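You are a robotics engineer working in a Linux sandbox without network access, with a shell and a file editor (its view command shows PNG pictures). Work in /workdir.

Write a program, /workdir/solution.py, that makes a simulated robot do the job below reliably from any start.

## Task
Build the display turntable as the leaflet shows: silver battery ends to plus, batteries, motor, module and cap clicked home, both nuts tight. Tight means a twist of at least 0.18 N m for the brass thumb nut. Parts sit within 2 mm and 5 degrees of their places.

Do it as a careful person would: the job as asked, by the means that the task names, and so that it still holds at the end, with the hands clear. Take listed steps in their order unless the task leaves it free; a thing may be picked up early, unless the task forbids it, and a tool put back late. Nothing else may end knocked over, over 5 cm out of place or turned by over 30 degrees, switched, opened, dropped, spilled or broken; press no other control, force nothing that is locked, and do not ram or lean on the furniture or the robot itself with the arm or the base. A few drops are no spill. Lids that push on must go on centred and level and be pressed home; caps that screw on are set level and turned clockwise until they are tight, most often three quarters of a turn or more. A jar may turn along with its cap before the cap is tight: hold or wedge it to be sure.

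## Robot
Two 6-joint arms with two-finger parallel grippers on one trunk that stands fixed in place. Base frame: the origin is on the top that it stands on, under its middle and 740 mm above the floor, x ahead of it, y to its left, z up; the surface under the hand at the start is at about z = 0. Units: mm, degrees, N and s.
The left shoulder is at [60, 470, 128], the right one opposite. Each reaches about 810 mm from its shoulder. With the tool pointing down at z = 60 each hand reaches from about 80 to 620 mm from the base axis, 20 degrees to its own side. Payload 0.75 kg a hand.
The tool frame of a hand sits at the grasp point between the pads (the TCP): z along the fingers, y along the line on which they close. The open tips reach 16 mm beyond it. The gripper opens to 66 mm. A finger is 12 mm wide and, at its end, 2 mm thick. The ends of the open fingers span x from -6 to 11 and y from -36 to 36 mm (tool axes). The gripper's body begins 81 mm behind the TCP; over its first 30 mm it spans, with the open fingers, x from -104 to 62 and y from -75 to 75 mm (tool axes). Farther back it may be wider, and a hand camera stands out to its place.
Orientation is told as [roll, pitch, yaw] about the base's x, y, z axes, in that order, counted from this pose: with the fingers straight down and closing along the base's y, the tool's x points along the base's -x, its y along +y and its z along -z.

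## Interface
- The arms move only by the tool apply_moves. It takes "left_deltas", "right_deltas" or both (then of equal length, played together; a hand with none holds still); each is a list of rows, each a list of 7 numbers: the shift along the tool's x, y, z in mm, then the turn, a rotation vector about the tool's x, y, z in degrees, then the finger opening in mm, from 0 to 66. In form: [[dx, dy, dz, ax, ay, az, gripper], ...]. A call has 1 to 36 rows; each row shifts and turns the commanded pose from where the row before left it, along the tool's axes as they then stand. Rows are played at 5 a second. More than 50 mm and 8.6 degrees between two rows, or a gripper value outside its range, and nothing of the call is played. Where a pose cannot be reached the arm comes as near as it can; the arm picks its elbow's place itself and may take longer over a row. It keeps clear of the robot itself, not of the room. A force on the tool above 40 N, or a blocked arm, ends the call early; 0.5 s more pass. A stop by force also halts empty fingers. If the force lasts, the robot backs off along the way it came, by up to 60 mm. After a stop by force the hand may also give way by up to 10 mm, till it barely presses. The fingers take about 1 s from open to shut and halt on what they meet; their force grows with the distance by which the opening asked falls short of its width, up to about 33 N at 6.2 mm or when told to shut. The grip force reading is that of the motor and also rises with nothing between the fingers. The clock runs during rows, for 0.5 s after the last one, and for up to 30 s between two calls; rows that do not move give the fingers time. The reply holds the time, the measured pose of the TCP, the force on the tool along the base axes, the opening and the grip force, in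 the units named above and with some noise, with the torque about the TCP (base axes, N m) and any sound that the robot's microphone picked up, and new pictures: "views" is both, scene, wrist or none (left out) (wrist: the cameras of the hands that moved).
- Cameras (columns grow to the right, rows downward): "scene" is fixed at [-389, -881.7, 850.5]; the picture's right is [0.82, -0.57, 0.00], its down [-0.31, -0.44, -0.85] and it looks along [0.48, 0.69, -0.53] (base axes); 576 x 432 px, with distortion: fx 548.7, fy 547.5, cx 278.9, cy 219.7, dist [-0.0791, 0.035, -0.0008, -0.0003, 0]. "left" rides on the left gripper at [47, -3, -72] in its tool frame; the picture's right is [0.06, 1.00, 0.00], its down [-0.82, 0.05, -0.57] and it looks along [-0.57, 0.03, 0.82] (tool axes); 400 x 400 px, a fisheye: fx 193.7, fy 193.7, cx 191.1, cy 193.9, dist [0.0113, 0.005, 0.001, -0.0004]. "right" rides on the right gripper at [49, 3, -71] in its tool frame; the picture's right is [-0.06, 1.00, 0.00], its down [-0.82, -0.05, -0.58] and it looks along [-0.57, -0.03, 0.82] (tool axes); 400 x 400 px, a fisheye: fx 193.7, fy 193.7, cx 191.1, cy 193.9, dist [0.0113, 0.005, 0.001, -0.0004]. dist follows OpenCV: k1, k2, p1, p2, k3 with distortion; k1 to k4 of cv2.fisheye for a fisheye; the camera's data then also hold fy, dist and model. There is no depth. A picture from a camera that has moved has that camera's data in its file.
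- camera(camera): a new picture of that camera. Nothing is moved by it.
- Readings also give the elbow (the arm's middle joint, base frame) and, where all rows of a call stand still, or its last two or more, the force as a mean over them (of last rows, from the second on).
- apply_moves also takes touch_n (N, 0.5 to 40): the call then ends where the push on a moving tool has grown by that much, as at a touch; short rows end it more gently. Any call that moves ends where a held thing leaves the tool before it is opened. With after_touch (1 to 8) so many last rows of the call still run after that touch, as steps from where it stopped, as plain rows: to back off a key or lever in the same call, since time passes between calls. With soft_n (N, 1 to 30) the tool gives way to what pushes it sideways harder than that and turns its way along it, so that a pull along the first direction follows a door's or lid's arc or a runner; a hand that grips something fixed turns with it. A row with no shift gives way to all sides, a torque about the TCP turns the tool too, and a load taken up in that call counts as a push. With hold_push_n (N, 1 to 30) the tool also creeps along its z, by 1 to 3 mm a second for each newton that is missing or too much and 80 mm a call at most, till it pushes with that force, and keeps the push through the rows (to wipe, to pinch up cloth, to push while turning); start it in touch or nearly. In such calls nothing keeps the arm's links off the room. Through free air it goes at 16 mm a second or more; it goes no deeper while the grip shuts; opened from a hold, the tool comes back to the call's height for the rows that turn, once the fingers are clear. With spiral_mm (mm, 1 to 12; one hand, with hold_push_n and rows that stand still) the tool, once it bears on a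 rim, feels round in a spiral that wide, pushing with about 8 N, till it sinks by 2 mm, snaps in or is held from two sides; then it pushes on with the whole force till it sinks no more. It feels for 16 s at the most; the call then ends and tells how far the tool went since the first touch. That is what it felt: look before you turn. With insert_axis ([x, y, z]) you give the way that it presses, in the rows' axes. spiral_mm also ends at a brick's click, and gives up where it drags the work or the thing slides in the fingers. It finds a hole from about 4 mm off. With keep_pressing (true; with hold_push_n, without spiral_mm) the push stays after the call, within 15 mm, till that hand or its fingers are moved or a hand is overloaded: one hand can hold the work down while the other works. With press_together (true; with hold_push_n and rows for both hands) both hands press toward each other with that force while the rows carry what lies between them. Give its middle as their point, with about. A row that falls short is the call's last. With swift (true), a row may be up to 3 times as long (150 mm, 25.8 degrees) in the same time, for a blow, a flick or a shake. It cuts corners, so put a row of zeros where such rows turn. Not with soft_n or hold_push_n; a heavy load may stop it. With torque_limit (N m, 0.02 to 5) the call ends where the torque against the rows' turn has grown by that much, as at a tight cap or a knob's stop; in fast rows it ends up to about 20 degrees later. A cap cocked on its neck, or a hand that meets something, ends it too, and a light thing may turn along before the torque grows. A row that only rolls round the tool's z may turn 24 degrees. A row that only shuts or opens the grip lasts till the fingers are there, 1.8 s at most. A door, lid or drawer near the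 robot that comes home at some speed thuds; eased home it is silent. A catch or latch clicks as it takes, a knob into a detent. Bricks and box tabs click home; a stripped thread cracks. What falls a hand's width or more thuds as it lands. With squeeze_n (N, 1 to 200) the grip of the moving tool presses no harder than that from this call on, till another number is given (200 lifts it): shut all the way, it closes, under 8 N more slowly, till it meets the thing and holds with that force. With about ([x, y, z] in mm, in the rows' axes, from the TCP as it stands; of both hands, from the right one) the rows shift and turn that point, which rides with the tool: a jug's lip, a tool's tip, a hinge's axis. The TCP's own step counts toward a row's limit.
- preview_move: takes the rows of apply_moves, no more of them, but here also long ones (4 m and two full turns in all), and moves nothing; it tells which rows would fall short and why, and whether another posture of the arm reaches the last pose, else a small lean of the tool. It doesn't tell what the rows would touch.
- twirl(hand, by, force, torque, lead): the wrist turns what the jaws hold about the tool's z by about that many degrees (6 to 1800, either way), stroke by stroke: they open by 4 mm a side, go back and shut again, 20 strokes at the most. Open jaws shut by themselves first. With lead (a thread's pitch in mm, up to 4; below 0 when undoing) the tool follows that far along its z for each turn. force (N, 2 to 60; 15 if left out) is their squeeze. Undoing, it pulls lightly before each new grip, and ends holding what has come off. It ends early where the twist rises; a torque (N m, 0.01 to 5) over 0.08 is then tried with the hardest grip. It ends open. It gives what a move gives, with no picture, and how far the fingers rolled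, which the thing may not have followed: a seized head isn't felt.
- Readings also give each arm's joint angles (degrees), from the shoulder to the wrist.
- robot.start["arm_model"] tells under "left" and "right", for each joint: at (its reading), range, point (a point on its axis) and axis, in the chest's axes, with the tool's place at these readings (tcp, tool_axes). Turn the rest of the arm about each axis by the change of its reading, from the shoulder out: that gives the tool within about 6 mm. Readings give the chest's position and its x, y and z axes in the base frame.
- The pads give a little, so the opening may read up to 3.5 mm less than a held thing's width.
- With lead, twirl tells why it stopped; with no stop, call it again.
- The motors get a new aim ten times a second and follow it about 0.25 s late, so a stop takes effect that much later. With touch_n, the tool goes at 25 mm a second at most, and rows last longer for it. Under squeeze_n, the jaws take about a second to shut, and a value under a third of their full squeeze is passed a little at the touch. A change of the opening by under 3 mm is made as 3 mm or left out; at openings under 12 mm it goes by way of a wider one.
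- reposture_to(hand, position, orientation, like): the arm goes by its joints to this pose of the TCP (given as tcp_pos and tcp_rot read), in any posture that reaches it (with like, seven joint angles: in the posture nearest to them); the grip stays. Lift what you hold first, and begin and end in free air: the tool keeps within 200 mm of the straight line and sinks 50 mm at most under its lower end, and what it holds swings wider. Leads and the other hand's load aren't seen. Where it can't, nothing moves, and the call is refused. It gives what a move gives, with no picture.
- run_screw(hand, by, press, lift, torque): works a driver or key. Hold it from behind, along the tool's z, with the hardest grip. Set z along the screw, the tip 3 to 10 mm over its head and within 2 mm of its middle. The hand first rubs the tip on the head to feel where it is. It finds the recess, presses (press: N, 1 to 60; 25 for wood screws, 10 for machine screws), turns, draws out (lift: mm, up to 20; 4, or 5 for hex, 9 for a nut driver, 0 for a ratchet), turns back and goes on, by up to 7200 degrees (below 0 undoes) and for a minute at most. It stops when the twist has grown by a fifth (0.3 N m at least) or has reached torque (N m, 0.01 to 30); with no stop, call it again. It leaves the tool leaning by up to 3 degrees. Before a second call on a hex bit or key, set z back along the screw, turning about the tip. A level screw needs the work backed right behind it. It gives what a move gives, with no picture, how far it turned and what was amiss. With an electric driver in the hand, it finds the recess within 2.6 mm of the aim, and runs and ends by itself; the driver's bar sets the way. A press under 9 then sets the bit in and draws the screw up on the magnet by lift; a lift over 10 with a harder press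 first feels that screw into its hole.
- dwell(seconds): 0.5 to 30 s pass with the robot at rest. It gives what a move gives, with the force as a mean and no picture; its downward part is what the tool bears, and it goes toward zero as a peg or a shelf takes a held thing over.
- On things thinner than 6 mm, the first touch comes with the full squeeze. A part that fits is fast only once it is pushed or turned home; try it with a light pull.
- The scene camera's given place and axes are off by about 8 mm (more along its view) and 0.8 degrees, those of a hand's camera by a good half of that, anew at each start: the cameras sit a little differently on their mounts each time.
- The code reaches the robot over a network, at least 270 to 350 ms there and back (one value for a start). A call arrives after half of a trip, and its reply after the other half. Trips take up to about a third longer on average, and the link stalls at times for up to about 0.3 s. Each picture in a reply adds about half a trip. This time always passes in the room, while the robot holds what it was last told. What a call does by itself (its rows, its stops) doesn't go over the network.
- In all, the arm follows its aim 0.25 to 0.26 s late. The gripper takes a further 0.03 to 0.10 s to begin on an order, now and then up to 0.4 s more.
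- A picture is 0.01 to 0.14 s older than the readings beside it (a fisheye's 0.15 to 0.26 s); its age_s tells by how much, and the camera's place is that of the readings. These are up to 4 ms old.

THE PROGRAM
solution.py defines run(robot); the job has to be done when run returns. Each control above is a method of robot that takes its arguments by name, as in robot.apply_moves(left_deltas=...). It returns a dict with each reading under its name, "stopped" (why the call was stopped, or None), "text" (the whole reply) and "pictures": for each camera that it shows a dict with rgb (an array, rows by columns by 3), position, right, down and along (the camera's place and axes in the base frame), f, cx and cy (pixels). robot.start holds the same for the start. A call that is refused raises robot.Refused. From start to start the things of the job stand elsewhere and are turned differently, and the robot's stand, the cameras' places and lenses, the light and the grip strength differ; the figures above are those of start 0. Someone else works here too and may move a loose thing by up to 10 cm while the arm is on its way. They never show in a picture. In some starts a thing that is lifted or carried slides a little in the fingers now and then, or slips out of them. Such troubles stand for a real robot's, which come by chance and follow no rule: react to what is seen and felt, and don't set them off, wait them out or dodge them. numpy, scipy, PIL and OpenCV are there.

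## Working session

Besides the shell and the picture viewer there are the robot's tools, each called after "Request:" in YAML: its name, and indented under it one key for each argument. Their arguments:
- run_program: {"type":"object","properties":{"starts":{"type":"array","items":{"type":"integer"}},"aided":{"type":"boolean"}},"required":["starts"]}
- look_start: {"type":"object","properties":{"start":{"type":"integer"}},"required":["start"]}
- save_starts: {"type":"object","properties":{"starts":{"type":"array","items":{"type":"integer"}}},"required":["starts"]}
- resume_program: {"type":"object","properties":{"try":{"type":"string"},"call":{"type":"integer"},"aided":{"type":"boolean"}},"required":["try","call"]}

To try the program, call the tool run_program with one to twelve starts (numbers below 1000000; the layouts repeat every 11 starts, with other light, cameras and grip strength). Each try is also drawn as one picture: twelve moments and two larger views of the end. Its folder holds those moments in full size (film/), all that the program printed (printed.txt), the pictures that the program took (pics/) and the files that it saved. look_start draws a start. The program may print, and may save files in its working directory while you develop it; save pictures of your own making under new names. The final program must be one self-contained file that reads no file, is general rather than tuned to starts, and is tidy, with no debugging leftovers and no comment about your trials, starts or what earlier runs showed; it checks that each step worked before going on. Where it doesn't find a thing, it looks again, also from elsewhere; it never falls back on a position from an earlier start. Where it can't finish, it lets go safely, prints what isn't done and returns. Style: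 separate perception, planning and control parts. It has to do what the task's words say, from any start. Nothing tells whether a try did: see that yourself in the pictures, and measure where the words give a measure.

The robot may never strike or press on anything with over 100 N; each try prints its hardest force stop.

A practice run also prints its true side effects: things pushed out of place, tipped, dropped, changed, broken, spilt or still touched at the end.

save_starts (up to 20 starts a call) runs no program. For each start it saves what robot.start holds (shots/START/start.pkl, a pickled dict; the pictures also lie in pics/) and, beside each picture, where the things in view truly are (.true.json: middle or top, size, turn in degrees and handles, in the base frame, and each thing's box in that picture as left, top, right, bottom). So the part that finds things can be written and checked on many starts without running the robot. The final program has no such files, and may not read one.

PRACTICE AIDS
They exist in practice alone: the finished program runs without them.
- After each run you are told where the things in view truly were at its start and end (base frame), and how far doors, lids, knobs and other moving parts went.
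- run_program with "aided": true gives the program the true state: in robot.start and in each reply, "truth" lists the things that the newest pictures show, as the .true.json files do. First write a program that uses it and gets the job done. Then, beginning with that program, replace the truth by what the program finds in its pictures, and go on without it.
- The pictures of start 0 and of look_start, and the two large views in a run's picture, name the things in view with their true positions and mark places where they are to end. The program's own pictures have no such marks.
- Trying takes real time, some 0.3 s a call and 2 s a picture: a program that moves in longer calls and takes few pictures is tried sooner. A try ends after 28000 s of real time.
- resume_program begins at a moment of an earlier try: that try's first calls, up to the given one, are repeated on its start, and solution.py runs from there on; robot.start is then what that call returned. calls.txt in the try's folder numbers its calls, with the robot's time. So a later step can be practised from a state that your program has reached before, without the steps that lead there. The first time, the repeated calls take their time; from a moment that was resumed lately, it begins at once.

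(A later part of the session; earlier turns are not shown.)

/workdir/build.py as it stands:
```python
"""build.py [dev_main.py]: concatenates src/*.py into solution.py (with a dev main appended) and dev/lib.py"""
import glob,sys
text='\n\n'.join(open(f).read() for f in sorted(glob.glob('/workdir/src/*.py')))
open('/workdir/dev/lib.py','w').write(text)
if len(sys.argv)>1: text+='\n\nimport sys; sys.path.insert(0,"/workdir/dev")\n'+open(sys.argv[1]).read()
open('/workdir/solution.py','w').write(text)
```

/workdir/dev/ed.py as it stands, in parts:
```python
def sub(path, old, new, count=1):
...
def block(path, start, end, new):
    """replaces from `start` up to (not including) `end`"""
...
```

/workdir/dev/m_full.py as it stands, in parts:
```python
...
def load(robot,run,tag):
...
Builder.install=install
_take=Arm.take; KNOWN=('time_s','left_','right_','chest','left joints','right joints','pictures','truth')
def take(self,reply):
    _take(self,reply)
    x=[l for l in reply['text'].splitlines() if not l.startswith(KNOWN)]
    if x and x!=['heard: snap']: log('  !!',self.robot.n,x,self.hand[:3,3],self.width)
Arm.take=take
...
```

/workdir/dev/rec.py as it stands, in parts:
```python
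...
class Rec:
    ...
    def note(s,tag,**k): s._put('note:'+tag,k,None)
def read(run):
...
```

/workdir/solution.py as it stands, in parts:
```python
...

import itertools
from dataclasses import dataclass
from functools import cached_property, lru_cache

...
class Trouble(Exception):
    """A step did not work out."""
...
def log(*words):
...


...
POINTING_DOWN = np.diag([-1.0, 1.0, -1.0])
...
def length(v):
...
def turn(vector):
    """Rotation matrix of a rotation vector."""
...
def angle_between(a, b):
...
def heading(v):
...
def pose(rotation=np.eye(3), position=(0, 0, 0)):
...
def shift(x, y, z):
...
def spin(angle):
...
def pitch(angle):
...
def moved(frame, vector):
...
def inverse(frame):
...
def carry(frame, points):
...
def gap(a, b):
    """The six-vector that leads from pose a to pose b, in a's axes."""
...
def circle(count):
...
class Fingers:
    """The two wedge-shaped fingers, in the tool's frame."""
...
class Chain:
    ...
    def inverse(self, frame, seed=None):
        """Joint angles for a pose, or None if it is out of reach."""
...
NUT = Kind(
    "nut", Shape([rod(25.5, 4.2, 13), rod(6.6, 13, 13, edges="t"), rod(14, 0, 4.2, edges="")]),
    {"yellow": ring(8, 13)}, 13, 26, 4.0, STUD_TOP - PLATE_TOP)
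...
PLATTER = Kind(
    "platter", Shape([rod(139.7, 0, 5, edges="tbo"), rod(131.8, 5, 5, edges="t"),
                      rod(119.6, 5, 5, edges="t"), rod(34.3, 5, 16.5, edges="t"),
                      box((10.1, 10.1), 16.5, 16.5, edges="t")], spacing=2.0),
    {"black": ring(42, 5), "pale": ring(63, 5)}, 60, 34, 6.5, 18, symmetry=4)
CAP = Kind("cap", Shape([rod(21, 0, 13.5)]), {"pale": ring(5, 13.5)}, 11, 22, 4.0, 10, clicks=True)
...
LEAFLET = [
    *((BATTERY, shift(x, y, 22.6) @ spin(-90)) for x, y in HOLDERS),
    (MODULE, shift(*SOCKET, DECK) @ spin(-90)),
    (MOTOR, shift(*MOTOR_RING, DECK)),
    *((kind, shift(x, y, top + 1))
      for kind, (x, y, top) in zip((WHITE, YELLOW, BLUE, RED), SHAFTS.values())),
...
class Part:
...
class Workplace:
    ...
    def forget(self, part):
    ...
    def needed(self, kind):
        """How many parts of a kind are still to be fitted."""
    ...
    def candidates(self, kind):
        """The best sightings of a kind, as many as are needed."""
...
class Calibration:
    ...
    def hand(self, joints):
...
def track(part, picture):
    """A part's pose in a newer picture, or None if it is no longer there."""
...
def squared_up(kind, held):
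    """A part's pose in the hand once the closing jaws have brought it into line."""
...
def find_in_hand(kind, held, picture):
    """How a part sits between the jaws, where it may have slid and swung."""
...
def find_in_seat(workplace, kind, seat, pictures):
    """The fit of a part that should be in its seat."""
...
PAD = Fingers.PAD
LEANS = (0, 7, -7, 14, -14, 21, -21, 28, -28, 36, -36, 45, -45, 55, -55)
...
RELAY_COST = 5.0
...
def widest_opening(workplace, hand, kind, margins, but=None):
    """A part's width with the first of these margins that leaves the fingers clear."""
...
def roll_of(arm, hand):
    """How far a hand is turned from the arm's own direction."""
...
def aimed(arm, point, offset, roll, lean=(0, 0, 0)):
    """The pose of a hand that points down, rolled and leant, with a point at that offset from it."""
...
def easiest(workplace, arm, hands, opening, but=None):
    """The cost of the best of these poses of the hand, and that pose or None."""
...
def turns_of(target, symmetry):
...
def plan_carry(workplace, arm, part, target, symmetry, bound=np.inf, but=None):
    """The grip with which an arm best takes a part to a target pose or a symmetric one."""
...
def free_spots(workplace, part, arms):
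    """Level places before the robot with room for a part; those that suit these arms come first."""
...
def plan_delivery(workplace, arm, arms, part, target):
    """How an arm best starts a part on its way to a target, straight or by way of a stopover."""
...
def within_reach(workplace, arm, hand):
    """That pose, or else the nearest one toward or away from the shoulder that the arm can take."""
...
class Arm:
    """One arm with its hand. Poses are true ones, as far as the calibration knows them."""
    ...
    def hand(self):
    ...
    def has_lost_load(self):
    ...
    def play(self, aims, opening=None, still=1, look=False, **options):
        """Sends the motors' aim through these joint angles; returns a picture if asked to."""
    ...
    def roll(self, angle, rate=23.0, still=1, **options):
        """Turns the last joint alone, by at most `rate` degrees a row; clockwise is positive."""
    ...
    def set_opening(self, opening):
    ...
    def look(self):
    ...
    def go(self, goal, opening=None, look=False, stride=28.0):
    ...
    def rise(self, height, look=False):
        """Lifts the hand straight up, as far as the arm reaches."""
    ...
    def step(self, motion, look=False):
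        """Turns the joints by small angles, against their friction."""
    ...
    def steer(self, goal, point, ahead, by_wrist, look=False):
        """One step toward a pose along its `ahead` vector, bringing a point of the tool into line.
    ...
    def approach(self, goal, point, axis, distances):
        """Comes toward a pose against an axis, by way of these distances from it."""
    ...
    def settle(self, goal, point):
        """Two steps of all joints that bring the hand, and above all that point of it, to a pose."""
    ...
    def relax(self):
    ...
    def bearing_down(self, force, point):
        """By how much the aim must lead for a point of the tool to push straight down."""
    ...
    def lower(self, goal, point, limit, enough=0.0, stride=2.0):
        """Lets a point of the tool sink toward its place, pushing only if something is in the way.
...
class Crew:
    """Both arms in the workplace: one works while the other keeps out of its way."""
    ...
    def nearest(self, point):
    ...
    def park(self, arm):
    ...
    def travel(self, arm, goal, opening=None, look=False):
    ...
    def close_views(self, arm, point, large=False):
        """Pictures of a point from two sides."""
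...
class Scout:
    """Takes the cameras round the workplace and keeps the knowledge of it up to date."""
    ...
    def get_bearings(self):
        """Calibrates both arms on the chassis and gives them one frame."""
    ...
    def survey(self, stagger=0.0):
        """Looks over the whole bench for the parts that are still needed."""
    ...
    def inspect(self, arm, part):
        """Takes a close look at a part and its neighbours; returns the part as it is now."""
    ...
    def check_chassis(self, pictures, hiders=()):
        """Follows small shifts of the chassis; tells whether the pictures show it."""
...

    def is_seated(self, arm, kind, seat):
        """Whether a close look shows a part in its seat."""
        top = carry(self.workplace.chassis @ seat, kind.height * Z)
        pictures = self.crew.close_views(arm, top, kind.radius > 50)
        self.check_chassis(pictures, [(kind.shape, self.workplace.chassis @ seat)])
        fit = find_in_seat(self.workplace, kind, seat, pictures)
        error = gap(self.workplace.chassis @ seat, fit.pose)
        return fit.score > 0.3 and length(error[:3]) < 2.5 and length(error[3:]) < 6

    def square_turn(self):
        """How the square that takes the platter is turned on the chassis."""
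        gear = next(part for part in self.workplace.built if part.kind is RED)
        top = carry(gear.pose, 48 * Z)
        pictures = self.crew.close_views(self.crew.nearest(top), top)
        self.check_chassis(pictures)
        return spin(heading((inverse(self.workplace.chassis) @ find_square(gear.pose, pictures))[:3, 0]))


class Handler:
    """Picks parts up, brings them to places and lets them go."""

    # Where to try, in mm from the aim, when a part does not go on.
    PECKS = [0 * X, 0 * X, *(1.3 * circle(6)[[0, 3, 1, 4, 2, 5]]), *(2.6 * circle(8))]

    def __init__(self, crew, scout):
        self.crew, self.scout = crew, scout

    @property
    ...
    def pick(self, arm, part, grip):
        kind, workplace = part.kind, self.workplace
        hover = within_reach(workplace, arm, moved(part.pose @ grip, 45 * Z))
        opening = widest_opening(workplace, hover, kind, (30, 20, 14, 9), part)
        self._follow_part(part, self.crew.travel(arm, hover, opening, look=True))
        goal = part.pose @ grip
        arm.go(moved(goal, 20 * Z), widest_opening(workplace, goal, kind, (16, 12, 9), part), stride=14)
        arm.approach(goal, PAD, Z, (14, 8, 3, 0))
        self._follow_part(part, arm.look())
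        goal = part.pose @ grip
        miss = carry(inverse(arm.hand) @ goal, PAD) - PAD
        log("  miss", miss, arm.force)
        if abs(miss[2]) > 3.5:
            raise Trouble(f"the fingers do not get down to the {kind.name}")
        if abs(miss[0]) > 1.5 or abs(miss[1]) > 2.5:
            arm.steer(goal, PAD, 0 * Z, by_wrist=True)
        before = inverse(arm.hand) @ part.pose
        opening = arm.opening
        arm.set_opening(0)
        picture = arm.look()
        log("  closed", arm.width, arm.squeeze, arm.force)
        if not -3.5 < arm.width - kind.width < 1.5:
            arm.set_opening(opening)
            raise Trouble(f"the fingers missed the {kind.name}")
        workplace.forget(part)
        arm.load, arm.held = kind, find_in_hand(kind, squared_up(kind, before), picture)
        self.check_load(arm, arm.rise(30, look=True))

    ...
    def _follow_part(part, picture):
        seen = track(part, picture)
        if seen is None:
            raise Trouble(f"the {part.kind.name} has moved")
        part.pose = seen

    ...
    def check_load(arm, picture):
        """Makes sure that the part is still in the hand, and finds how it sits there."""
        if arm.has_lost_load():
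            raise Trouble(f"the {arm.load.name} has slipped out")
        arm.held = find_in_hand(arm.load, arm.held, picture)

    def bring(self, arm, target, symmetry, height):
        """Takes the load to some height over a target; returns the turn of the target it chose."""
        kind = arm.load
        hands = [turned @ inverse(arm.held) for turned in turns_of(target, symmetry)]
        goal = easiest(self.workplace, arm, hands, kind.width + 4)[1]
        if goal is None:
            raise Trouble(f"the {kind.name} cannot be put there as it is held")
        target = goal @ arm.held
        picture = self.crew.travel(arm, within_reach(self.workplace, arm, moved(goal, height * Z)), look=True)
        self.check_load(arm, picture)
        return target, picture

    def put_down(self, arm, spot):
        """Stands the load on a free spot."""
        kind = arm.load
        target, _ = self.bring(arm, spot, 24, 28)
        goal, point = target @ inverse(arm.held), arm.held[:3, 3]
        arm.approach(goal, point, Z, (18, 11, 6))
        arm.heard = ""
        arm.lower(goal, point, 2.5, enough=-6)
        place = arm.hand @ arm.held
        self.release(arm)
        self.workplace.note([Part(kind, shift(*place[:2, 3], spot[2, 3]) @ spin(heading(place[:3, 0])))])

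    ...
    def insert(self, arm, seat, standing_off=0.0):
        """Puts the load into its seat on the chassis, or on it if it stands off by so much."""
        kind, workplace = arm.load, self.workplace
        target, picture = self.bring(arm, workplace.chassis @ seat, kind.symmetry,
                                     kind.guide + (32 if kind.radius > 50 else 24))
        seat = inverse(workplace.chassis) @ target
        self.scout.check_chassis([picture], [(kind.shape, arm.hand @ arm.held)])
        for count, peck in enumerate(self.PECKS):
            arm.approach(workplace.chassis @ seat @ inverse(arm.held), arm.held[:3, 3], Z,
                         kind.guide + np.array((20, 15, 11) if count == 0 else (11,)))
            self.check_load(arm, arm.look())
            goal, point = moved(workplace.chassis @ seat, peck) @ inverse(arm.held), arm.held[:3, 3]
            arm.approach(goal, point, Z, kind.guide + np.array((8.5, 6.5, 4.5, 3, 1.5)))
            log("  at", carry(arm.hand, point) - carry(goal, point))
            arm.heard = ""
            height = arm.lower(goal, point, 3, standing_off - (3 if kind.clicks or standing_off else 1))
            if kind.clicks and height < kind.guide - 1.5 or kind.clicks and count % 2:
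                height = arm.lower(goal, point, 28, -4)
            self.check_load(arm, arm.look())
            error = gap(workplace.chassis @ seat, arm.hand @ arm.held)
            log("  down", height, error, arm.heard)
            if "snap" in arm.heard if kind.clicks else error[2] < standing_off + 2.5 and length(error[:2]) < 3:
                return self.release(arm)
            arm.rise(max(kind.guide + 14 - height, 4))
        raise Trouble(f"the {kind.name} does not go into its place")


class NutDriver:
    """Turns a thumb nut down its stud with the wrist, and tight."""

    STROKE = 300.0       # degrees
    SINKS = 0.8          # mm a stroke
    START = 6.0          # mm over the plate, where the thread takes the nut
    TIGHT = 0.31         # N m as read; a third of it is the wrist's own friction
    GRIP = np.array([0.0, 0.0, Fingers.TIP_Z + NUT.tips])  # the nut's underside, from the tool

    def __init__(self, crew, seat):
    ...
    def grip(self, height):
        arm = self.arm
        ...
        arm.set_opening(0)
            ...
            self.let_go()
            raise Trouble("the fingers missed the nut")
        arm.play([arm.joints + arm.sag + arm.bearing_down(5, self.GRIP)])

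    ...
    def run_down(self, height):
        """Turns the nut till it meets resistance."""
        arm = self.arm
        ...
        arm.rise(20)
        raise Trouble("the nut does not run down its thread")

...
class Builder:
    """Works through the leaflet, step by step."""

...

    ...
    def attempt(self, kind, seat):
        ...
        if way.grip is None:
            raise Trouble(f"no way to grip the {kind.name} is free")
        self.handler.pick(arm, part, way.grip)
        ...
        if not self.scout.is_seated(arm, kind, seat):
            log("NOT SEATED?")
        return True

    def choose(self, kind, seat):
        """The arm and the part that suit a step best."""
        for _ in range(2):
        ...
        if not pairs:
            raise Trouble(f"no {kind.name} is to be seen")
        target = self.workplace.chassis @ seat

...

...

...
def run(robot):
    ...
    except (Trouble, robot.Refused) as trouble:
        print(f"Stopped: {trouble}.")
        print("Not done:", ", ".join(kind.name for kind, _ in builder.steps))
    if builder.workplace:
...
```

```bash
cd /workdir/dev && cat > ../src/70_builder.py <<'EOF'
class Handler:
    """Picks parts up, brings them to places and lets them go."""

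    # Where to try, in mm from the aim, when a part does not go on.
    PECKS = [0 * X, 0 * X, *(1.6 * circle(6)[[0, 3, 1, 4, 2, 5]])]
    FEELING, PRESSING = 3.0, 28.0  # N

    def __init__(self, crew, scout):
        self.crew, self.scout = crew, scout

    @property
    def workplace(self):
        return self.crew.workplace

    def pick(self, arm, part, grip):
        kind, workplace = part.kind, self.workplace
        hover = within_reach(workplace, arm, moved(part.pose @ grip, 45 * Z))
        opening = widest_opening(workplace, hover, kind, (30, 20, 14, 9), part)
        self._follow_part(part, self.crew.travel(arm, hover, opening, look=True))
        goal = part.pose @ grip
        arm.go(moved(goal, 20 * Z), widest_opening(workplace, goal, kind, (16, 12, 9), part), stride=14)
        arm.approach(goal, PAD, Z, (14, 8, 3, 0))
        self._follow_part(part, arm.look())
        goal = part.pose @ grip
        miss = carry(inverse(arm.hand) @ goal, PAD) - PAD
        log("  miss", miss, arm.force)
        if abs(miss[2]) > 3.5:
            raise Trouble(f"the fingers do not get down to the {kind.name}")
        if abs(miss[0]) > 1.5 or abs(miss[1]) > 2.5:
            arm.steer(goal, PAD, 0 * Z, by_wrist=True)
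        before = inverse(arm.hand) @ part.pose
        opening = arm.opening
        arm.set_opening(0)
        picture = arm.look()
        log("  closed", arm.width, arm.squeeze, arm.force)
        if not -3.5 < arm.width - kind.width < 1.5:
            arm.set_opening(opening)
            raise Trouble(f"the fingers missed the {kind.name}")
        workplace.forget(part)
        arm.load, arm.grasp = kind, squared_up(kind, before)
        self.check_load(arm, picture)
        arm.grasp = arm.held
        self.check_load(arm, arm.rise(30, look=True))

    @staticmethod
    def _follow_part(part, picture):
        seen = track(part, picture)
        if seen is None:
            raise Trouble(f"the {part.kind.name} has moved")
        part.pose = seen

    @staticmethod
    def check_load(arm, picture):
        """Makes sure that the part is still in the hand, and finds how it sits there."""
        if arm.has_lost_load():
            raise Trouble(f"the {arm.load.name} has slipped out")
        arm.held, has_slid = find_in_hand(arm.load, arm.grasp, picture)
        if has_slid:
            log("  SLID")
            arm.grasp = arm.held

    def bring(self, arm, target, symmetry, height):
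        """Takes the load to some height over a target; returns the turn of the target it chose."""
        kind = arm.load
        hands = [turned @ inverse(arm.held) for turned in turns_of(target, symmetry)]
        goal = easiest(self.workplace, arm, hands, kind.width + 4, slack=2.0)[1]
        if goal is None:
            raise Trouble(f"the {kind.name} cannot be put there as it is held")
        target = goal @ arm.held
        picture = self.crew.travel(arm, within_reach(self.workplace, arm, moved(goal, height * Z)), look=True)
        self.check_load(arm, picture)
        return target, picture

    def put_down(self, arm, spot):
        """Stands the load on a free spot."""
        target, _ = self.bring(arm, spot, 24, 32)
        arm.approach(target @ inverse(arm.held), arm.held[:3, 3], Z, (25, 18, 13, 9, 6))
        self.let_down(arm)

    def let_down(self, arm):
        """Lowers the load where it is till something bears it, and lets it go."""
        kind, place = arm.load, arm.hand @ arm.held
        floor = self.workplace.floor(place[:3, 3])
        arm.heard = ""
        arm.lower(moved(arm.hand, (floor - place[2, 3]) * Z), arm.held[:3, 3], self.FEELING, enough=-6)
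        place = arm.hand @ arm.held
        self.release(arm)
        self.workplace.note([Part(kind, shift(*place[:2, 3], floor) @ spin(heading(place[:3, 0])))])

    def release(self, arm):
        opening = widest_opening(self.workplace, arm.hand, arm.load, (16, 12, 9, 6))
        arm.load = None
        arm.relax()
        arm.set_opening(opening)
        arm.rise(30)

    def insert(self, arm, seat, standing_off=0.0):
        """Puts the load into its seat on the chassis, or on it if it stands off by so much.

        Returns the turn of the seat that it chose.
        """
        kind, workplace = arm.load, self.workplace
        target, picture = self.bring(arm, workplace.chassis @ seat, kind.symmetry,
                                     kind.guide + (32 if kind.radius > 50 else 24))
        seat = inverse(workplace.chassis) @ target
        for peck in self.PECKS:
            self.scout.check_chassis([picture], [(kind.shape, arm.hand @ arm.held)])
            arm.approach(workplace.chassis @ seat @ inverse(arm.held), arm.held[:3, 3], Z,
                         kind.guide + np.array((20, 15, 11)))
            self.check_load(arm, arm.look())
            goal, point = moved(workplace.chassis @ seat, peck) @ inverse(arm.held), arm.held[:3, 3]
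            arm.approach(goal, point, Z, kind.guide + np.array((8.5, 6.5, 4.5, 3, 1.5)))
            log("  at", carry(arm.hand, point) - carry(goal, point))
            arm.heard = ""
            height = arm.lower(goal, point, self.FEELING, -3 if kind.clicks else standing_off - 2)
            log("  down", height, arm.heard)
            if arm.has_lost_load():
                raise Trouble(f"the {kind.name} has slipped out")
            if height < (kind.guide - 1.5 if kind.clicks else standing_off + 2.5):
                if kind.clicks:
                    self._push(arm, goal, point)
                self.release(arm)
                return seat
            picture = arm.rise(kind.guide + 24 - height, look=True)
            self.check_load(arm, picture)
        raise Trouble(f"the {kind.name} does not go into its place")

    def _push(self, arm, goal, point):
        """Pushes down till something clicks or the push is firm; returns the height that is left."""
        try:
            arm.lower(goal, point, self.PRESSING, -4)
        except Stopped:
            arm.relax()
        log("  pushed", carry(arm.hand, point) - carry(goal, point), arm.force, arm.heard)
        return (carry(arm.hand, point) - carry(goal, point))[2]

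    def press_home(self, arm, kind, seat):
        """Presses a part that stands in its seat with the shut fingertips."""
        crown = self.workplace.chassis @ seat @ shift(*kind.crown)
        hands = [turned @ spin(90) @ pitch(lean) @ pose(POINTING_DOWN) @ shift(*-Fingers.TIP)
                 for turned in turns_of(crown, kind.grip_turns) for lean in LEANS[:5]]
        goal = easiest(self.workplace, arm, hands, 0, slack=2.0)[1]
        if goal is None:
            raise Trouble(f"the {kind.name} cannot be pressed")
        self.crew.travel(arm, within_reach(self.workplace, arm, moved(goal, (kind.guide + 24) * Z)), 0)
        arm.approach(goal, Fingers.TIP, Z, kind.guide + np.array((17, 11, 6, 3, 1)))
        arm.heard = ""
        height = self._push(arm, goal, Fingers.TIP)
        arm.relax()
        arm.rise(25)
        if "snap" not in arm.heard and height > 1.5:
            raise Trouble(f"the {kind.name} does not click home")


class NutDriver:
    """Turns a thumb nut down its stud with the wrist, and tight."""

    STROKE = 300.0       # degrees
    SINKS = 0.8          # mm a stroke
    START = 6.0          # mm over the plate, where the thread takes the nut
    TIGHT = 0.31         # N m as read; a third of it is the wrist's own friction
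    AMPLE = 0.36
    GRIP = np.array([0.0, 0.0, Fingers.TIP_Z + NUT.tips])  # the nut's underside, from the tool

    def __init__(self, crew, scout, seat):
        self.crew, self.scout, self.seat = crew, scout, seat
        self.arm = crew.nearest(self.foot)

    @property
    def foot(self):
        return carry(self.crew.workplace.chassis, self.seat[:3, 3])

    def drive(self):
        self.run_down(np.clip(self.height(), 0.3, self.START))
        twist = self.tighten()
        if self.height() > 2.5 or twist < self.TIGHT:
            raise Trouble("the nut is not tight")
        return True

    def height(self):
        """How far the nut stands over the plate."""
        error = self.scout.seat_error(self.arm, NUT, self.seat, play=self.START)
        if error is None:
            raise Trouble("the nut is not to be seen on its stud")
        return error[2]

    def hand_at(self, height, roll):
        return aimed(self.arm, self.foot + height * Z, self.GRIP, roll)

    def come_down(self, height, roll):
        arm, goal = self.arm, self.hand_at(height, roll)
        hover = within_reach(self.crew.workplace, arm, moved(goal, 26 * Z))
        self.crew.travel(arm, hover, NUT.width + 14)
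        arm.approach(goal, self.GRIP, Z, (16, 12, 7, 2))

    def grip(self, height):
        arm = self.arm
        arm.settle(self.hand_at(height, roll_of(arm, arm.hand)), self.GRIP)
        arm.set_opening(0)
        if not -3.5 < arm.width - NUT.width < 1.5:
            self.let_go()
            raise Trouble("the fingers missed the nut")
        arm.play([arm.joints + arm.sag + arm.bearing_down(5, self.GRIP)])

    def let_go(self):
        self.arm.play([self.arm.joints + self.arm.sag], NUT.width + 9, still=2)

    def run_down(self, height):
        """Turns the nut till it meets resistance."""
        arm = self.arm
        self.come_down(height, self.STROKE / 2)
        for _ in range(12):
            self.grip(height)
            arm.roll(self.STROKE, rate=23 if height > 2 else 12, torque_limit=0.08)
            snug = bool(arm.reply["stopped"])
            log("  stroke", height, carry(arm.hand, self.GRIP) - self.foot, arm.joints[5], arm.torque[2], arm.width, snug)
            self.let_go()
            if snug:
                return arm.rise(20)
            height = max(height - self.SINKS, 0.3)
            arm.roll(-self.STROKE)
        arm.rise(20)
        raise Trouble("the nut does not run down its thread")

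    def tighten(self):
        """Short twists, since the hand rolls off a nut that no longer turns; returns the hardest."""
        arm, hardest = self.arm, 0.0
        self.come_down(0.3, 30)
        for _ in range(4):
            self.grip(0.3)
            for _ in range(3):
                arm.roll(5, rate=3, still=0)
                log("  twist", arm.torque[2], (arm.aim - arm.joints) @ arm.chain.clockwise, carry(arm.hand, self.GRIP) - self.foot, arm.width)
                hardest = max(hardest, arm.torque[2])
            self.let_go()
            if hardest > self.AMPLE:
                break
        arm.rise(20)
        return hardest


class Builder:
    """Works through the leaflet, step by step."""

    def __init__(self, robot):
        self.crew = Crew(robot)
        self.scout = Scout(self.crew)
        self.handler = Handler(self.crew, self.scout)
        self.steps = list(LEAFLET)
        self.surveys = 0

    @property
    def workplace(self):
        return self.crew.workplace

    def build(self):
        self.scout.get_bearings()
        self.scout.survey()
        while self.steps:
            self.install(*self.steps[0])
            self.steps.pop(0)

    def install(self, kind, seat):
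        if kind is PLATTER:
            seat = seat @ self.persist(self.scout.square_turn, 3)
        arm, seat = self.persist(lambda: self.deliver(kind, seat), 10)
        if kind.clicks and "snap" not in arm.heard:
            self.persist(lambda: self.handler.press_home(arm, kind, seat) or True, 3)
        if kind is NUT:
            self.persist(NutDriver(self.crew, self.scout, seat).drive, 3)
        else:
            error = self.scout.seat_error(arm, kind, seat)
            if error is None or length(error[:3]) > 2.5 or length(error[3:]) > 6:
                log("NOT SEATED?")
        self.workplace.built.append(Part(kind, self.workplace.chassis @ seat))
        self.workplace.loose = [part for part in self.workplace.loose if self.workplace.needed(part.kind)]

    def persist(self, action, attempts):
        """Repeats an action till it returns a result."""
        last = None
        for _ in range(attempts):
            try:
                result = action()
                if result is not None:
                    return result
            except Trouble as trouble:
                print(f"Trying again: {trouble}.")
                log("TROUBLE", trouble)
                last = trouble
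                self.empty_hands()
        raise last or Trouble("a part does not get nearer to its seat")

    def deliver(self, kind, seat):
        """Takes a part toward its seat; once it is there, returns the arm and the seat's turn."""
        arm, part = self.choose(kind, seat)
        part = self.scout.inspect(arm, part)
        way = plan_delivery(self.workplace, arm, self.crew.arms, part, self.workplace.chassis @ seat)
        log("PLAN", kind.name, arm.side, way.cost, way.grip is not None and angle_between(way.grip[:3, 2], -Z), way.stopover is not None and way.stopover[:3, 3])
        if way.grip is None:
            raise Trouble(f"no way to grip the {kind.name} is free")
        self.handler.pick(arm, part, way.grip)
        if way.stopover is not None:
            return self.handler.put_down(arm, way.stopover)
        return arm, self.handler.insert(arm, seat, NutDriver.START if kind is NUT else 0.0)

    def choose(self, kind, seat):
        """The arm and the part that suit a step best."""
        for _ in range(2):
            if not self.workplace.candidates(kind):
                self.surveys += 1
                self.scout.survey(stagger=(0.0, 1.0, -1.0, 0.5)[self.surveys % 4])
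        pairs = [(arm, part) for part in self.workplace.candidates(kind) for arm in self.crew.arms]
        if not pairs:
            raise Trouble(f"no {kind.name} is to be seen")
        target = self.workplace.chassis @ seat

        def cost(pair):
            arm, part = pair
            direct = plan_carry(self.workplace, arm, part, target, kind.symmetry, 2 * RELAY_COST).cost
            return min(direct, RELAY_COST + 1 + length(part.position - arm.chain.shoulder) / 200)

        return min(pairs, key=cost)

    def empty_hands(self):
        """After a trouble: puts down a part that is still held, and notes where a lost one fell."""
        for arm in self.crew.arms:
            spots = free_spots(self.workplace, Part(arm.load, arm.hand), [arm])[:4] if arm.load else []
            for spot in spots:
                if arm.load and not arm.has_lost_load():
                    with suppress(Trouble):
                        self.handler.put_down(arm, spot)
            if arm.has_lost_load():
                below = (arm.hand @ arm.grasp)[:3, 3] * (X + Y)
                self.workplace.loose.append(Part(arm.load, shift(*below[:2], self.workplace.floor(below))))
                log("LOST", arm.load.name, arm.hand[:3, 3], carry(inverse(self.workplace.chassis), below))
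                arm.load = None
            elif arm.load:
                self.handler.let_down(arm)

    def withdraw(self):
        with suppress(Trouble):
            self.empty_hands()
        for arm in self.crew.arms:
            with suppress(Trouble):
                self.crew.park(arm)


def run(robot):
    builder = Builder(robot)
    try:
        builder.build()
    except (Trouble, robot.Refused) as trouble:
        print(f"Stopped: {trouble}.")
        print("Not done:", ", ".join(kind.name for kind, _ in builder.steps))
    if builder.workplace:
        builder.withdraw()
EOF
python3 - <<'EOF'
from ed import *
sub('00_head','import itertools\n','import itertools\nfrom contextlib import suppress\n')
block('60_crew','    def is_seated','    def square_turn','''    def seat_error(self, arm, kind, seat, play=0.0):
        """The six-vector by which a part is off its seat, or None if a close look does not show it there.

        `play` is how far over the seat it may stand.
        """
        top = carry(self.workplace.chassis @ seat, kind.height * Z)
        pictures = self.crew.close_views(arm, top, kind.radius > 50)
        self.check_chassis(pictures, [(kind.shape, self.workplace.chassis @ seat)])
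        fit = max((find_in_seat(self.workplace, kind, seat @ shift(0, 0, up), pictures)
                   for up in np.arange(0, play + 1, 3)), key=lambda fit: fit.score)
        return gap(self.workplace.chassis @ seat, fit.pose) if fit.score > 0.3 else None

''')
sub('20_kit','shift(x, y, 22.6) @ spin(-90)','shift(x, y, 23.2) @ spin(-90)')
sub('/workdir/dev/m_full.py','''    _take(self,reply)
''','''    _take(self,reply)
    if reply['time_s']>CAP_S or TR[0]>CAP_T: raise RuntimeError('DEV CAP')
''')
sub('/workdir/dev/m_full.py','''_take=Arm.take;''','''CAP_S=3800; CAP_T=12; TR=[0]; _eh=Builder.empty_hands
def eh(self): TR[0]+=1; _eh(self)
Builder.empty_hands=eh
_take=Arm.take;''')
EOF
cd .. && python3 build.py dev/m_full.py && cat dev/rec.py && python3 -c "
import ast,sys
ast.parse(open('solution.py').read())" && df -h /workdir | tail -1; du -sh runs
```

```text
import pickle, time
class Rec:
    """Logs every call and reply of a try."""
    def __init__(s, robot):
        s._r=robot; s.start=robot.start; s.Refused=robot.Refused
        s._f=open('log.pkl','wb'); s.n=0; s.t0=time.time(); s._put('start',{},robot.start)
    def _put(s,name,k,r):
        pickle.dump(dict(name=name,args=k,reply=r,n=s.n,wall=time.time()-s.t0),s._f); s._f.flush()
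    def __getattr__(s,name):
        def call(**k):
            s.n+=1
            r=getattr(s._r,name)(**k); s._put(name,k,r); return r
        return call
    def note(s,tag,**k): s._put('note:'+tag,k,None)
def read(run):
    import glob
    p=glob.glob(f'/workdir/runs/{run}*/log.pkl')[0]
    out=[]
    with open(p,'rb') as f:
        while True:
            try: out.append(pickle.load(f))
            except (EOFError,pickle.UnpicklingError): return out
/dev/vda        252G  3.5G   78G   5% /
2.0G	runs
```

Request:
run_program:
  starts: [17,11,12,13]
  aided: true

```text
start 17: the program ran to its end; ended at 1929 s after 694 calls; force stops 1, the hardest at 43 N; side effects: none; picture: runs/030_start17/film.png
truly, at the start (base frame, mm): white gear middle [205.0, -433.0, 17.0], turned 127.0 degrees; yellow gear middle [234.0, -191.0, 17.0], turned 45.0 degrees; blue gear middle [213.0, -310.0, 17.0], turned -90.0 degrees; red drive gear middle [342.0, -391.0, 39.0], turned -25.0 degrees; clear top plate middle [373.0, 235.0, 18.0], turned -90.0 degrees; steel ball middle [278.0, 359.0, 17.0], turned -75.0 degrees; steel ball middle [168.0, 334.0, 17.0], turned 150.0 degrees; steel ball middle [152.0, -33.0, 7.0], turned 77.0 degrees; black platter middle [368.0, -265.0, 19.0], turned -90.0 degrees; green battery middle [209.0, 267.0, 17.0], turned 175.0 degrees; green battery middle [225.0, 334.0, 17.0], turned 92.0 degrees; brass thumb nut middle [305.0, 97.0, 17.0], turned -41.0 degrees; brass thumb nut middle [200.0, -119.0, 17.0], turned 120.0 degrees; round motor middle [185.0, 88.0, 22.0], turned 16.0 degrees; speed module middle [179.0, 174.0, 19.0], turned 167.0 degrees; silver centre cap middle [457.0, -413.0, 17.0], turned 50.0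 degrees
truly, at the end (base frame, mm): white gear middle [285.0, -80.0, 47.0], turned 172.0 degrees; yellow gear middle [312.0, -95.0, 52.0], turned 41.0 degrees; red drive gear middle [313.0, -40.0, 84.0], turned 42.0 degrees; clear top plate middle [312.0, -41.0, 84.0], turned -89.0 degrees; steel ball middle [278.0, 359.0, 17.0], turned -75.0 degrees; steel ball middle [168.0, 334.0, 17.0], turned 150.0 degrees; black platter middle [368.0, -265.0, 19.0], turned -90.0 degrees; brass thumb nut middle [200.0, -119.0, 17.0], turned 119.0 degrees; silver centre cap middle [457.0, -413.0, 17.0], turned 50.0 degrees; yellow paint bottle middle [331.0, -744.0, 41.0], turned -90.0 degrees; needle oil bottle middle [275.0, -744.0, 31.0], turned -90.0 degrees; small colour cup middle [389.0, -744.0, 24.0], turned -90.0 degrees; green paint bottle middle [331.0, -802.0, 41.0], turned -90.0 degrees
Trying again: the motor has moved.
Trying again: the motor has moved.
Trying again: the motor has moved.
Trying again: the motor has moved.
Trying again: the left arm stopped: stopped in row 3 (left hand): the force on the tool passed its limit at 43 N (the readings are from after the stop); the commanded pose is now the measured one.
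Trying again: the top plate is not where it was seen.
Trying again: no top plate is to be seen.
Trying again: no top plate is to be seen.
Trying again: no top plate is to be seen.
Trying again: no top plate is to be seen.
Trying again: no top plate is to be seen.
Trying again: no top plate is to be seen.
Trying again: no top plate is to be seen.
1, look)
           ~~~~~~~~~^^^^^^^^^^^^^^^^^^^^^^^^^^^^^^^^^^^^^^^^^^^^^^^^^^^^^^^^^^^^^^^^^^^^^^^^
  File "solution.py", line 1507, in play
    self.take(self.robot.apply_moves(
    ~~~~~~~~~^^^^^^^^^^^^^^^^^^^^^^^^
        **{self.side + "_deltas": rows[first:first + 36]}, views=views, **options))
        ^^^^^^^^^^^^^^^^^^^^^^^^^^^^^^^^^^^^^^^^^^^^^^^^^^^^^^^^^^^^^^^^^^^^^^^^^^^
  File "solution.py", line 2246, in take
    if reply['time_s']>CAP_S or TR[0]>CAP_T: raise RuntimeError('DEV CAP')
                                             ^^^^^^^^^^^^^^^^^^^^^^^^^^^^^
RuntimeError: DEV CAP

start 11: the program ran to its end; ended at 382 s after 101 calls; force stops 0; side effects: none; picture: runs/030_start11/film.png
truly, at the start (base frame, mm): white gear middle [213.0, -245.0, 17.0], turned -90.0 degrees; yellow gear middle [210.0, -42.0, 17.0], turned 170.0 degrees; blue gear middle [283.0, -176.0, 17.0], turned 153.0 degrees; red drive gear middle [288.0, -263.0, 39.0], turned -123.0 degrees; clear top plate middle [373.0, 385.0, 18.0], turned -90.0 degrees; steel ball middle [249.0, 297.0, 17.0], turned 125.0 degrees; steel ball middle [262.0, 229.0, 17.0], turned -174.0 degrees; steel ball middle [180.0, 25.0, 17.0], turned -162.0 degrees; black platter middle [468.0, -258.0, 18.0], turned -87.0 degrees; green battery middle [209.0, 522.0, 7.0], turned -12.0 degrees; green battery middle [189.0, 285.0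, 17.0], turned -2.0 degrees; brass thumb nut middle [241.0, 411.0, 17.0], turned -171.0 degrees; brass thumb nut middle [183.0, 188.0, 17.0], turned -92.0 degrees; round motor middle [224.0, 340.0, 22.0], turned 77.0 degrees; speed module middle [158.0, 120.0, 17.0], turned -134.0 degrees; silver centre cap middle [476.0, -141.0, 11.0], turned 87.0 degrees
truly, at the end (base frame, mm): white gear middle [213.0, -245.0, 17.0], turned -90.0 degrees; yellow gear middle [210.0, -42.0, 17.0], turned 170.0 degrees; blue gear middle [283.0, -176.0, 17.0], turned 153.0 degrees; red drive gear middle [288.0, -263.0, 39.0], turned -123.0 degrees; clear top plate middle [373.0, 385.0, 17.0], turned -90.0 degrees; steel ball middle [249.0, 297.0, 17.0], turned 125.0 degrees; steel ball middle [180.0, 25.0, 17.0], turned -162.0 degrees; black platter middle [468.0, -258.0, 18.0], turned -87.0 degrees; green battery middle [209.0, 522.0, 7.0], turned -12.0 degrees; green battery middle [331.0, 171.0, 31.0], turned -91.0 degrees; brass thumb nut middle [241.0, 411.0, 16.0], turned -171.0 degrees; brass thumb nut middle [183.0, 188.0, 16.0], turned -92.0 degrees; round motor middle [224.0, 340.0, 22.0], turned 77.0 degrees; speed module middle [158.0, 120.0, 17.0], turned -134.0 degrees; silver centre cap middle [476.0, -141.0, 11.0], turned 87.0 degrees; yellow paint bottle middle [331.0, -594.0, 41.0], turned -90.0 degrees
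Trying again: no way to grip the battery is free.
Trying again: no way to grip the battery is free.
Trying again: no way to grip the battery is free.
Trying again: no way to grip the battery is free.
Trying again: no way to grip the battery is free.
Trying again: no way to grip the battery is free.
Trying again: no way to grip the battery is free.
Trying again: no way to grip the battery is free.
Trying again: no way to grip the battery is free.
Trying again: no way to grip the battery is free.
Stopped: no way to grip the battery is free.
Not done: battery, module, motor, white gear, yellow gear, blue gear, red gear, top plate, nut, nut, ball, ball, ball, platter, cap

start 12: the program ran to its end; ended at 747 s after 278 calls; force stops 0; side effects: none; picture: runs/030_start12/film.png
truly, at the start (base frame, mm): white gear middle [517.0, -288.0, 16.0], turned 86.0 degrees; yellow gear middle [225.0, -63.0, 17.0], turned 19.0 degrees; blue gear middle [228.0, -137.0, 17.0], turned -9.0 degrees; red drive gear middle [382.0, -257.0, 39.0], turned -45.0 degrees; clear top plate middle [423.0, 385.0, 18.0], turned -90.0 degrees; steel ball middle [202.0, 93.0, 7.0], turned 99.0 degrees; steel ball middle [246.0, 240.0, 17.0], turned -90.0 degrees; steel ball middle [238.0, 303.0, 17.0], turned 110.0 degrees; black platter middle [418.0, -115.0, 19.0], turned -90.0 degrees; green battery middle [308.0, 249.0, 17.0], turned 150.0 degrees; green battery middle [203.0, 197.0, 7.0], turned -88.0 degrees; brass thumb nut middle [257.0, 140.0, 17.0], turned -126.0 degrees; brass thumb nut middle [288.0, -100.0, 17.0], turned 127.0 degrees; round motor middle [247.0, 410.0, 22.0], turned -13.0 degrees; speed module middle [241.0, 18.0, 19.0], turned 39.0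 degrees; silver centre cap middle [319.0, -154.0, 17.0], turned 151.0 degrees
truly, at the end (base frame, mm): white gear middle [518.0, -289.0, 15.0], turned 86.0 degrees; yellow gear middle [225.0, -63.0, 17.0], turned 19.0 degrees; blue gear middle [228.0, -137.0, 17.0], turned -9.0 degrees; red drive gear middle [382.0, -257.0, 39.0], turned -45.0 degrees; clear top plate middle [423.0, 385.0, 18.0], turned -90.0 degrees; steel ball middle [202.0, 93.0, 7.0], turned 99.0 degrees; steel ball middle [246.0, 240.0, 17.0], turned -90.0 degrees; steel ball middle [238.0, 303.0, 17.0], turned 110.0 degrees; black platter middle [418.0, -115.0, 19.0], turned -90.0 degrees; green battery middle [381.0, 171.0, 31.0], turned -89.0 degrees; green battery middle [343.0, 171.0, 32.0], turned -90.0 degrees; brass thumb nut middle [257.0, 140.0, 17.0], turned -126.0 degrees; brass thumb nut middle [288.0, -100.0, 17.0], turned 127.0 degrees; round motor middle [247.0, 410.0, 22.0], turned -13.0 degrees; speed module middle [417.0, 129.0, 29.0], turned -90.0 degrees; silver centre cap middle [319.0, -154.0, 17.0], turned 151.0 degrees
Trying again: no way to grip the battery is free.
Trying again: the battery is not where it was seen.
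Trying again: the motor has moved.
Trying again: the motor has moved.
Trying again: the motor has moved.
Trying again: the motor has moved.
Trying again: the motor has moved.
Trying again: the motor has moved.
Trying again: the motor has moved.
Trying again: the motor has moved.
Trying again: the motor has moved.
Trying again: the motor has moved.
Stopped: the motor has moved.
Not done: motor, white gear, yellow gear, blue gear, red gear, top plate, nut, nut, ball, ball, ball, platter, cap
1, look)
           ~~~~~~~~~^^^^^^^^^^^^^^^^^^^^^^^^^^^^^^^^^^^^^^^^^^^^^^^^^^^^^^^^^^^^^^^^^^^^^^^^
  File "solution.py", line 1507, in play
    self.take(self.robot.apply_moves(
    ~~~~~~~~~^^^^^^^^^^^^^^^^^^^^^^^^
        **{self.side + "_deltas": rows[first:first + 36]}, views=views, **options))
        ^^^^^^^^^^^^^^^^^^^^^^^^^^^^^^^^^^^^^^^^^^^^^^^^^^^^^^^^^^^^^^^^^^^^^^^^^^^
  File "solution.py", line 2246, in take
    if reply['time_s']>CAP_S or TR[0]>CAP_T: raise RuntimeError('DEV CAP')
                                             ^^^^^^^^^^^^^^^^^^^^^^^^^^^^^
RuntimeError: DEV CAP

start 13: the program ran to its end; ended at 673 s after 251 calls; force stops 0; side effects: none; picture: runs/030_start13/film.png
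truly, at the start (base frame, mm): white gear middle [272.0, -208.0, 17.0], turned -14.0 degrees; yellow gear middle [217.0, -131.0, 17.0], turned 87.0 degrees; blue gear middle [443.0, -332.0, 17.0], turned 150.0 degrees; red drive gear middle [358.0, -348.0, 39.0], turned -90.0 degrees; clear top plate middle [423.0, 285.0, 18.0], turned -90.0 degrees; steel ball middle [302.0, 315.0, 17.0], turned -150.0 degrees; steel ball middle [247.0, 137.0, 17.0], turned 128.0 degrees; black platter middle [418.0, -215.0, 19.0], turned -90.0 degrees; green battery middle [248.0, 458.0, 7.0], turned -1.0 degrees; green battery middle [255.0, 355.0, 17.0], turned -90.0 degrees; brass thumb nut middle [206.0, 75.0, 11.0], turned -21.0 degrees; brass thumb nut middle [205.0, -209.0, 11.0], turned 115.0 degrees; round motor middle [286.0, 229.0, 22.0], turned -134.0 degrees; speed module middle [383.0, 417.0, 16.0], turned 77.0 degrees; silver centre cap middle [501.0, -401.0, 11.0], turned 76.0 degrees; turntable chassis middle [363.0, 10.0, 47.0], turned -90.0 degrees
truly, at the end (base frame, mm): white gear middle [272.0, -208.0, 17.0], turned -14.0 degrees; yellow gear middle [217.0, -131.0, 17.0], turned 87.0 degrees; blue gear middle [443.0, -332.0, 17.0], turned 150.0 degrees; red drive gear middle [358.0, -348.0, 39.0], turned -90.0 degrees; clear top plate middle [423.0, 285.0, 18.0], turned -90.0 degrees; steel ball middle [302.0, 315.0, 17.0], turned -150.0 degrees; black platter middle [418.0, -215.0, 19.0], turned -90.0 degrees; green battery middle [381.0, 71.0, 31.0], turned -89.0 degrees; green battery middle [343.0, 71.0, 31.0], turned -89.0 degrees; brass thumb nut middle [206.0, 74.0, 11.0], turned -23.0 degrees; brass thumb nut middle [206.0, -208.0, 11.0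], turned 117.0 degrees; round motor middle [286.0, 229.0, 22.0], turned -134.0 degrees; speed module middle [417.0, 30.0, 29.0], turned -90.0 degrees; silver centre cap middle [501.0, -400.0, 11.0], turned 71.0 degrees; yellow paint bottle middle [381.0, -694.0, 41.0], turned -90.0 degrees; needle oil bottle middle [325.0, -694.0, 31.0], turned -90.0 degrees
Trying again: the motor has moved.
Trying again: the motor has moved.
Trying again: the motor has moved.
Trying again: the motor has moved.
Trying again: the motor has moved.
Trying again: the motor has moved.
Trying again: the motor has moved.
Trying again: the motor has moved.
Trying again: the motor has moved.
Trying again: the motor has moved.
Stopped: the motor has moved.
Not done: motor, white gear, yellow gear, blue gear, red gear, top plate, nut, nut, ball, ball, ball, platter, cap
```

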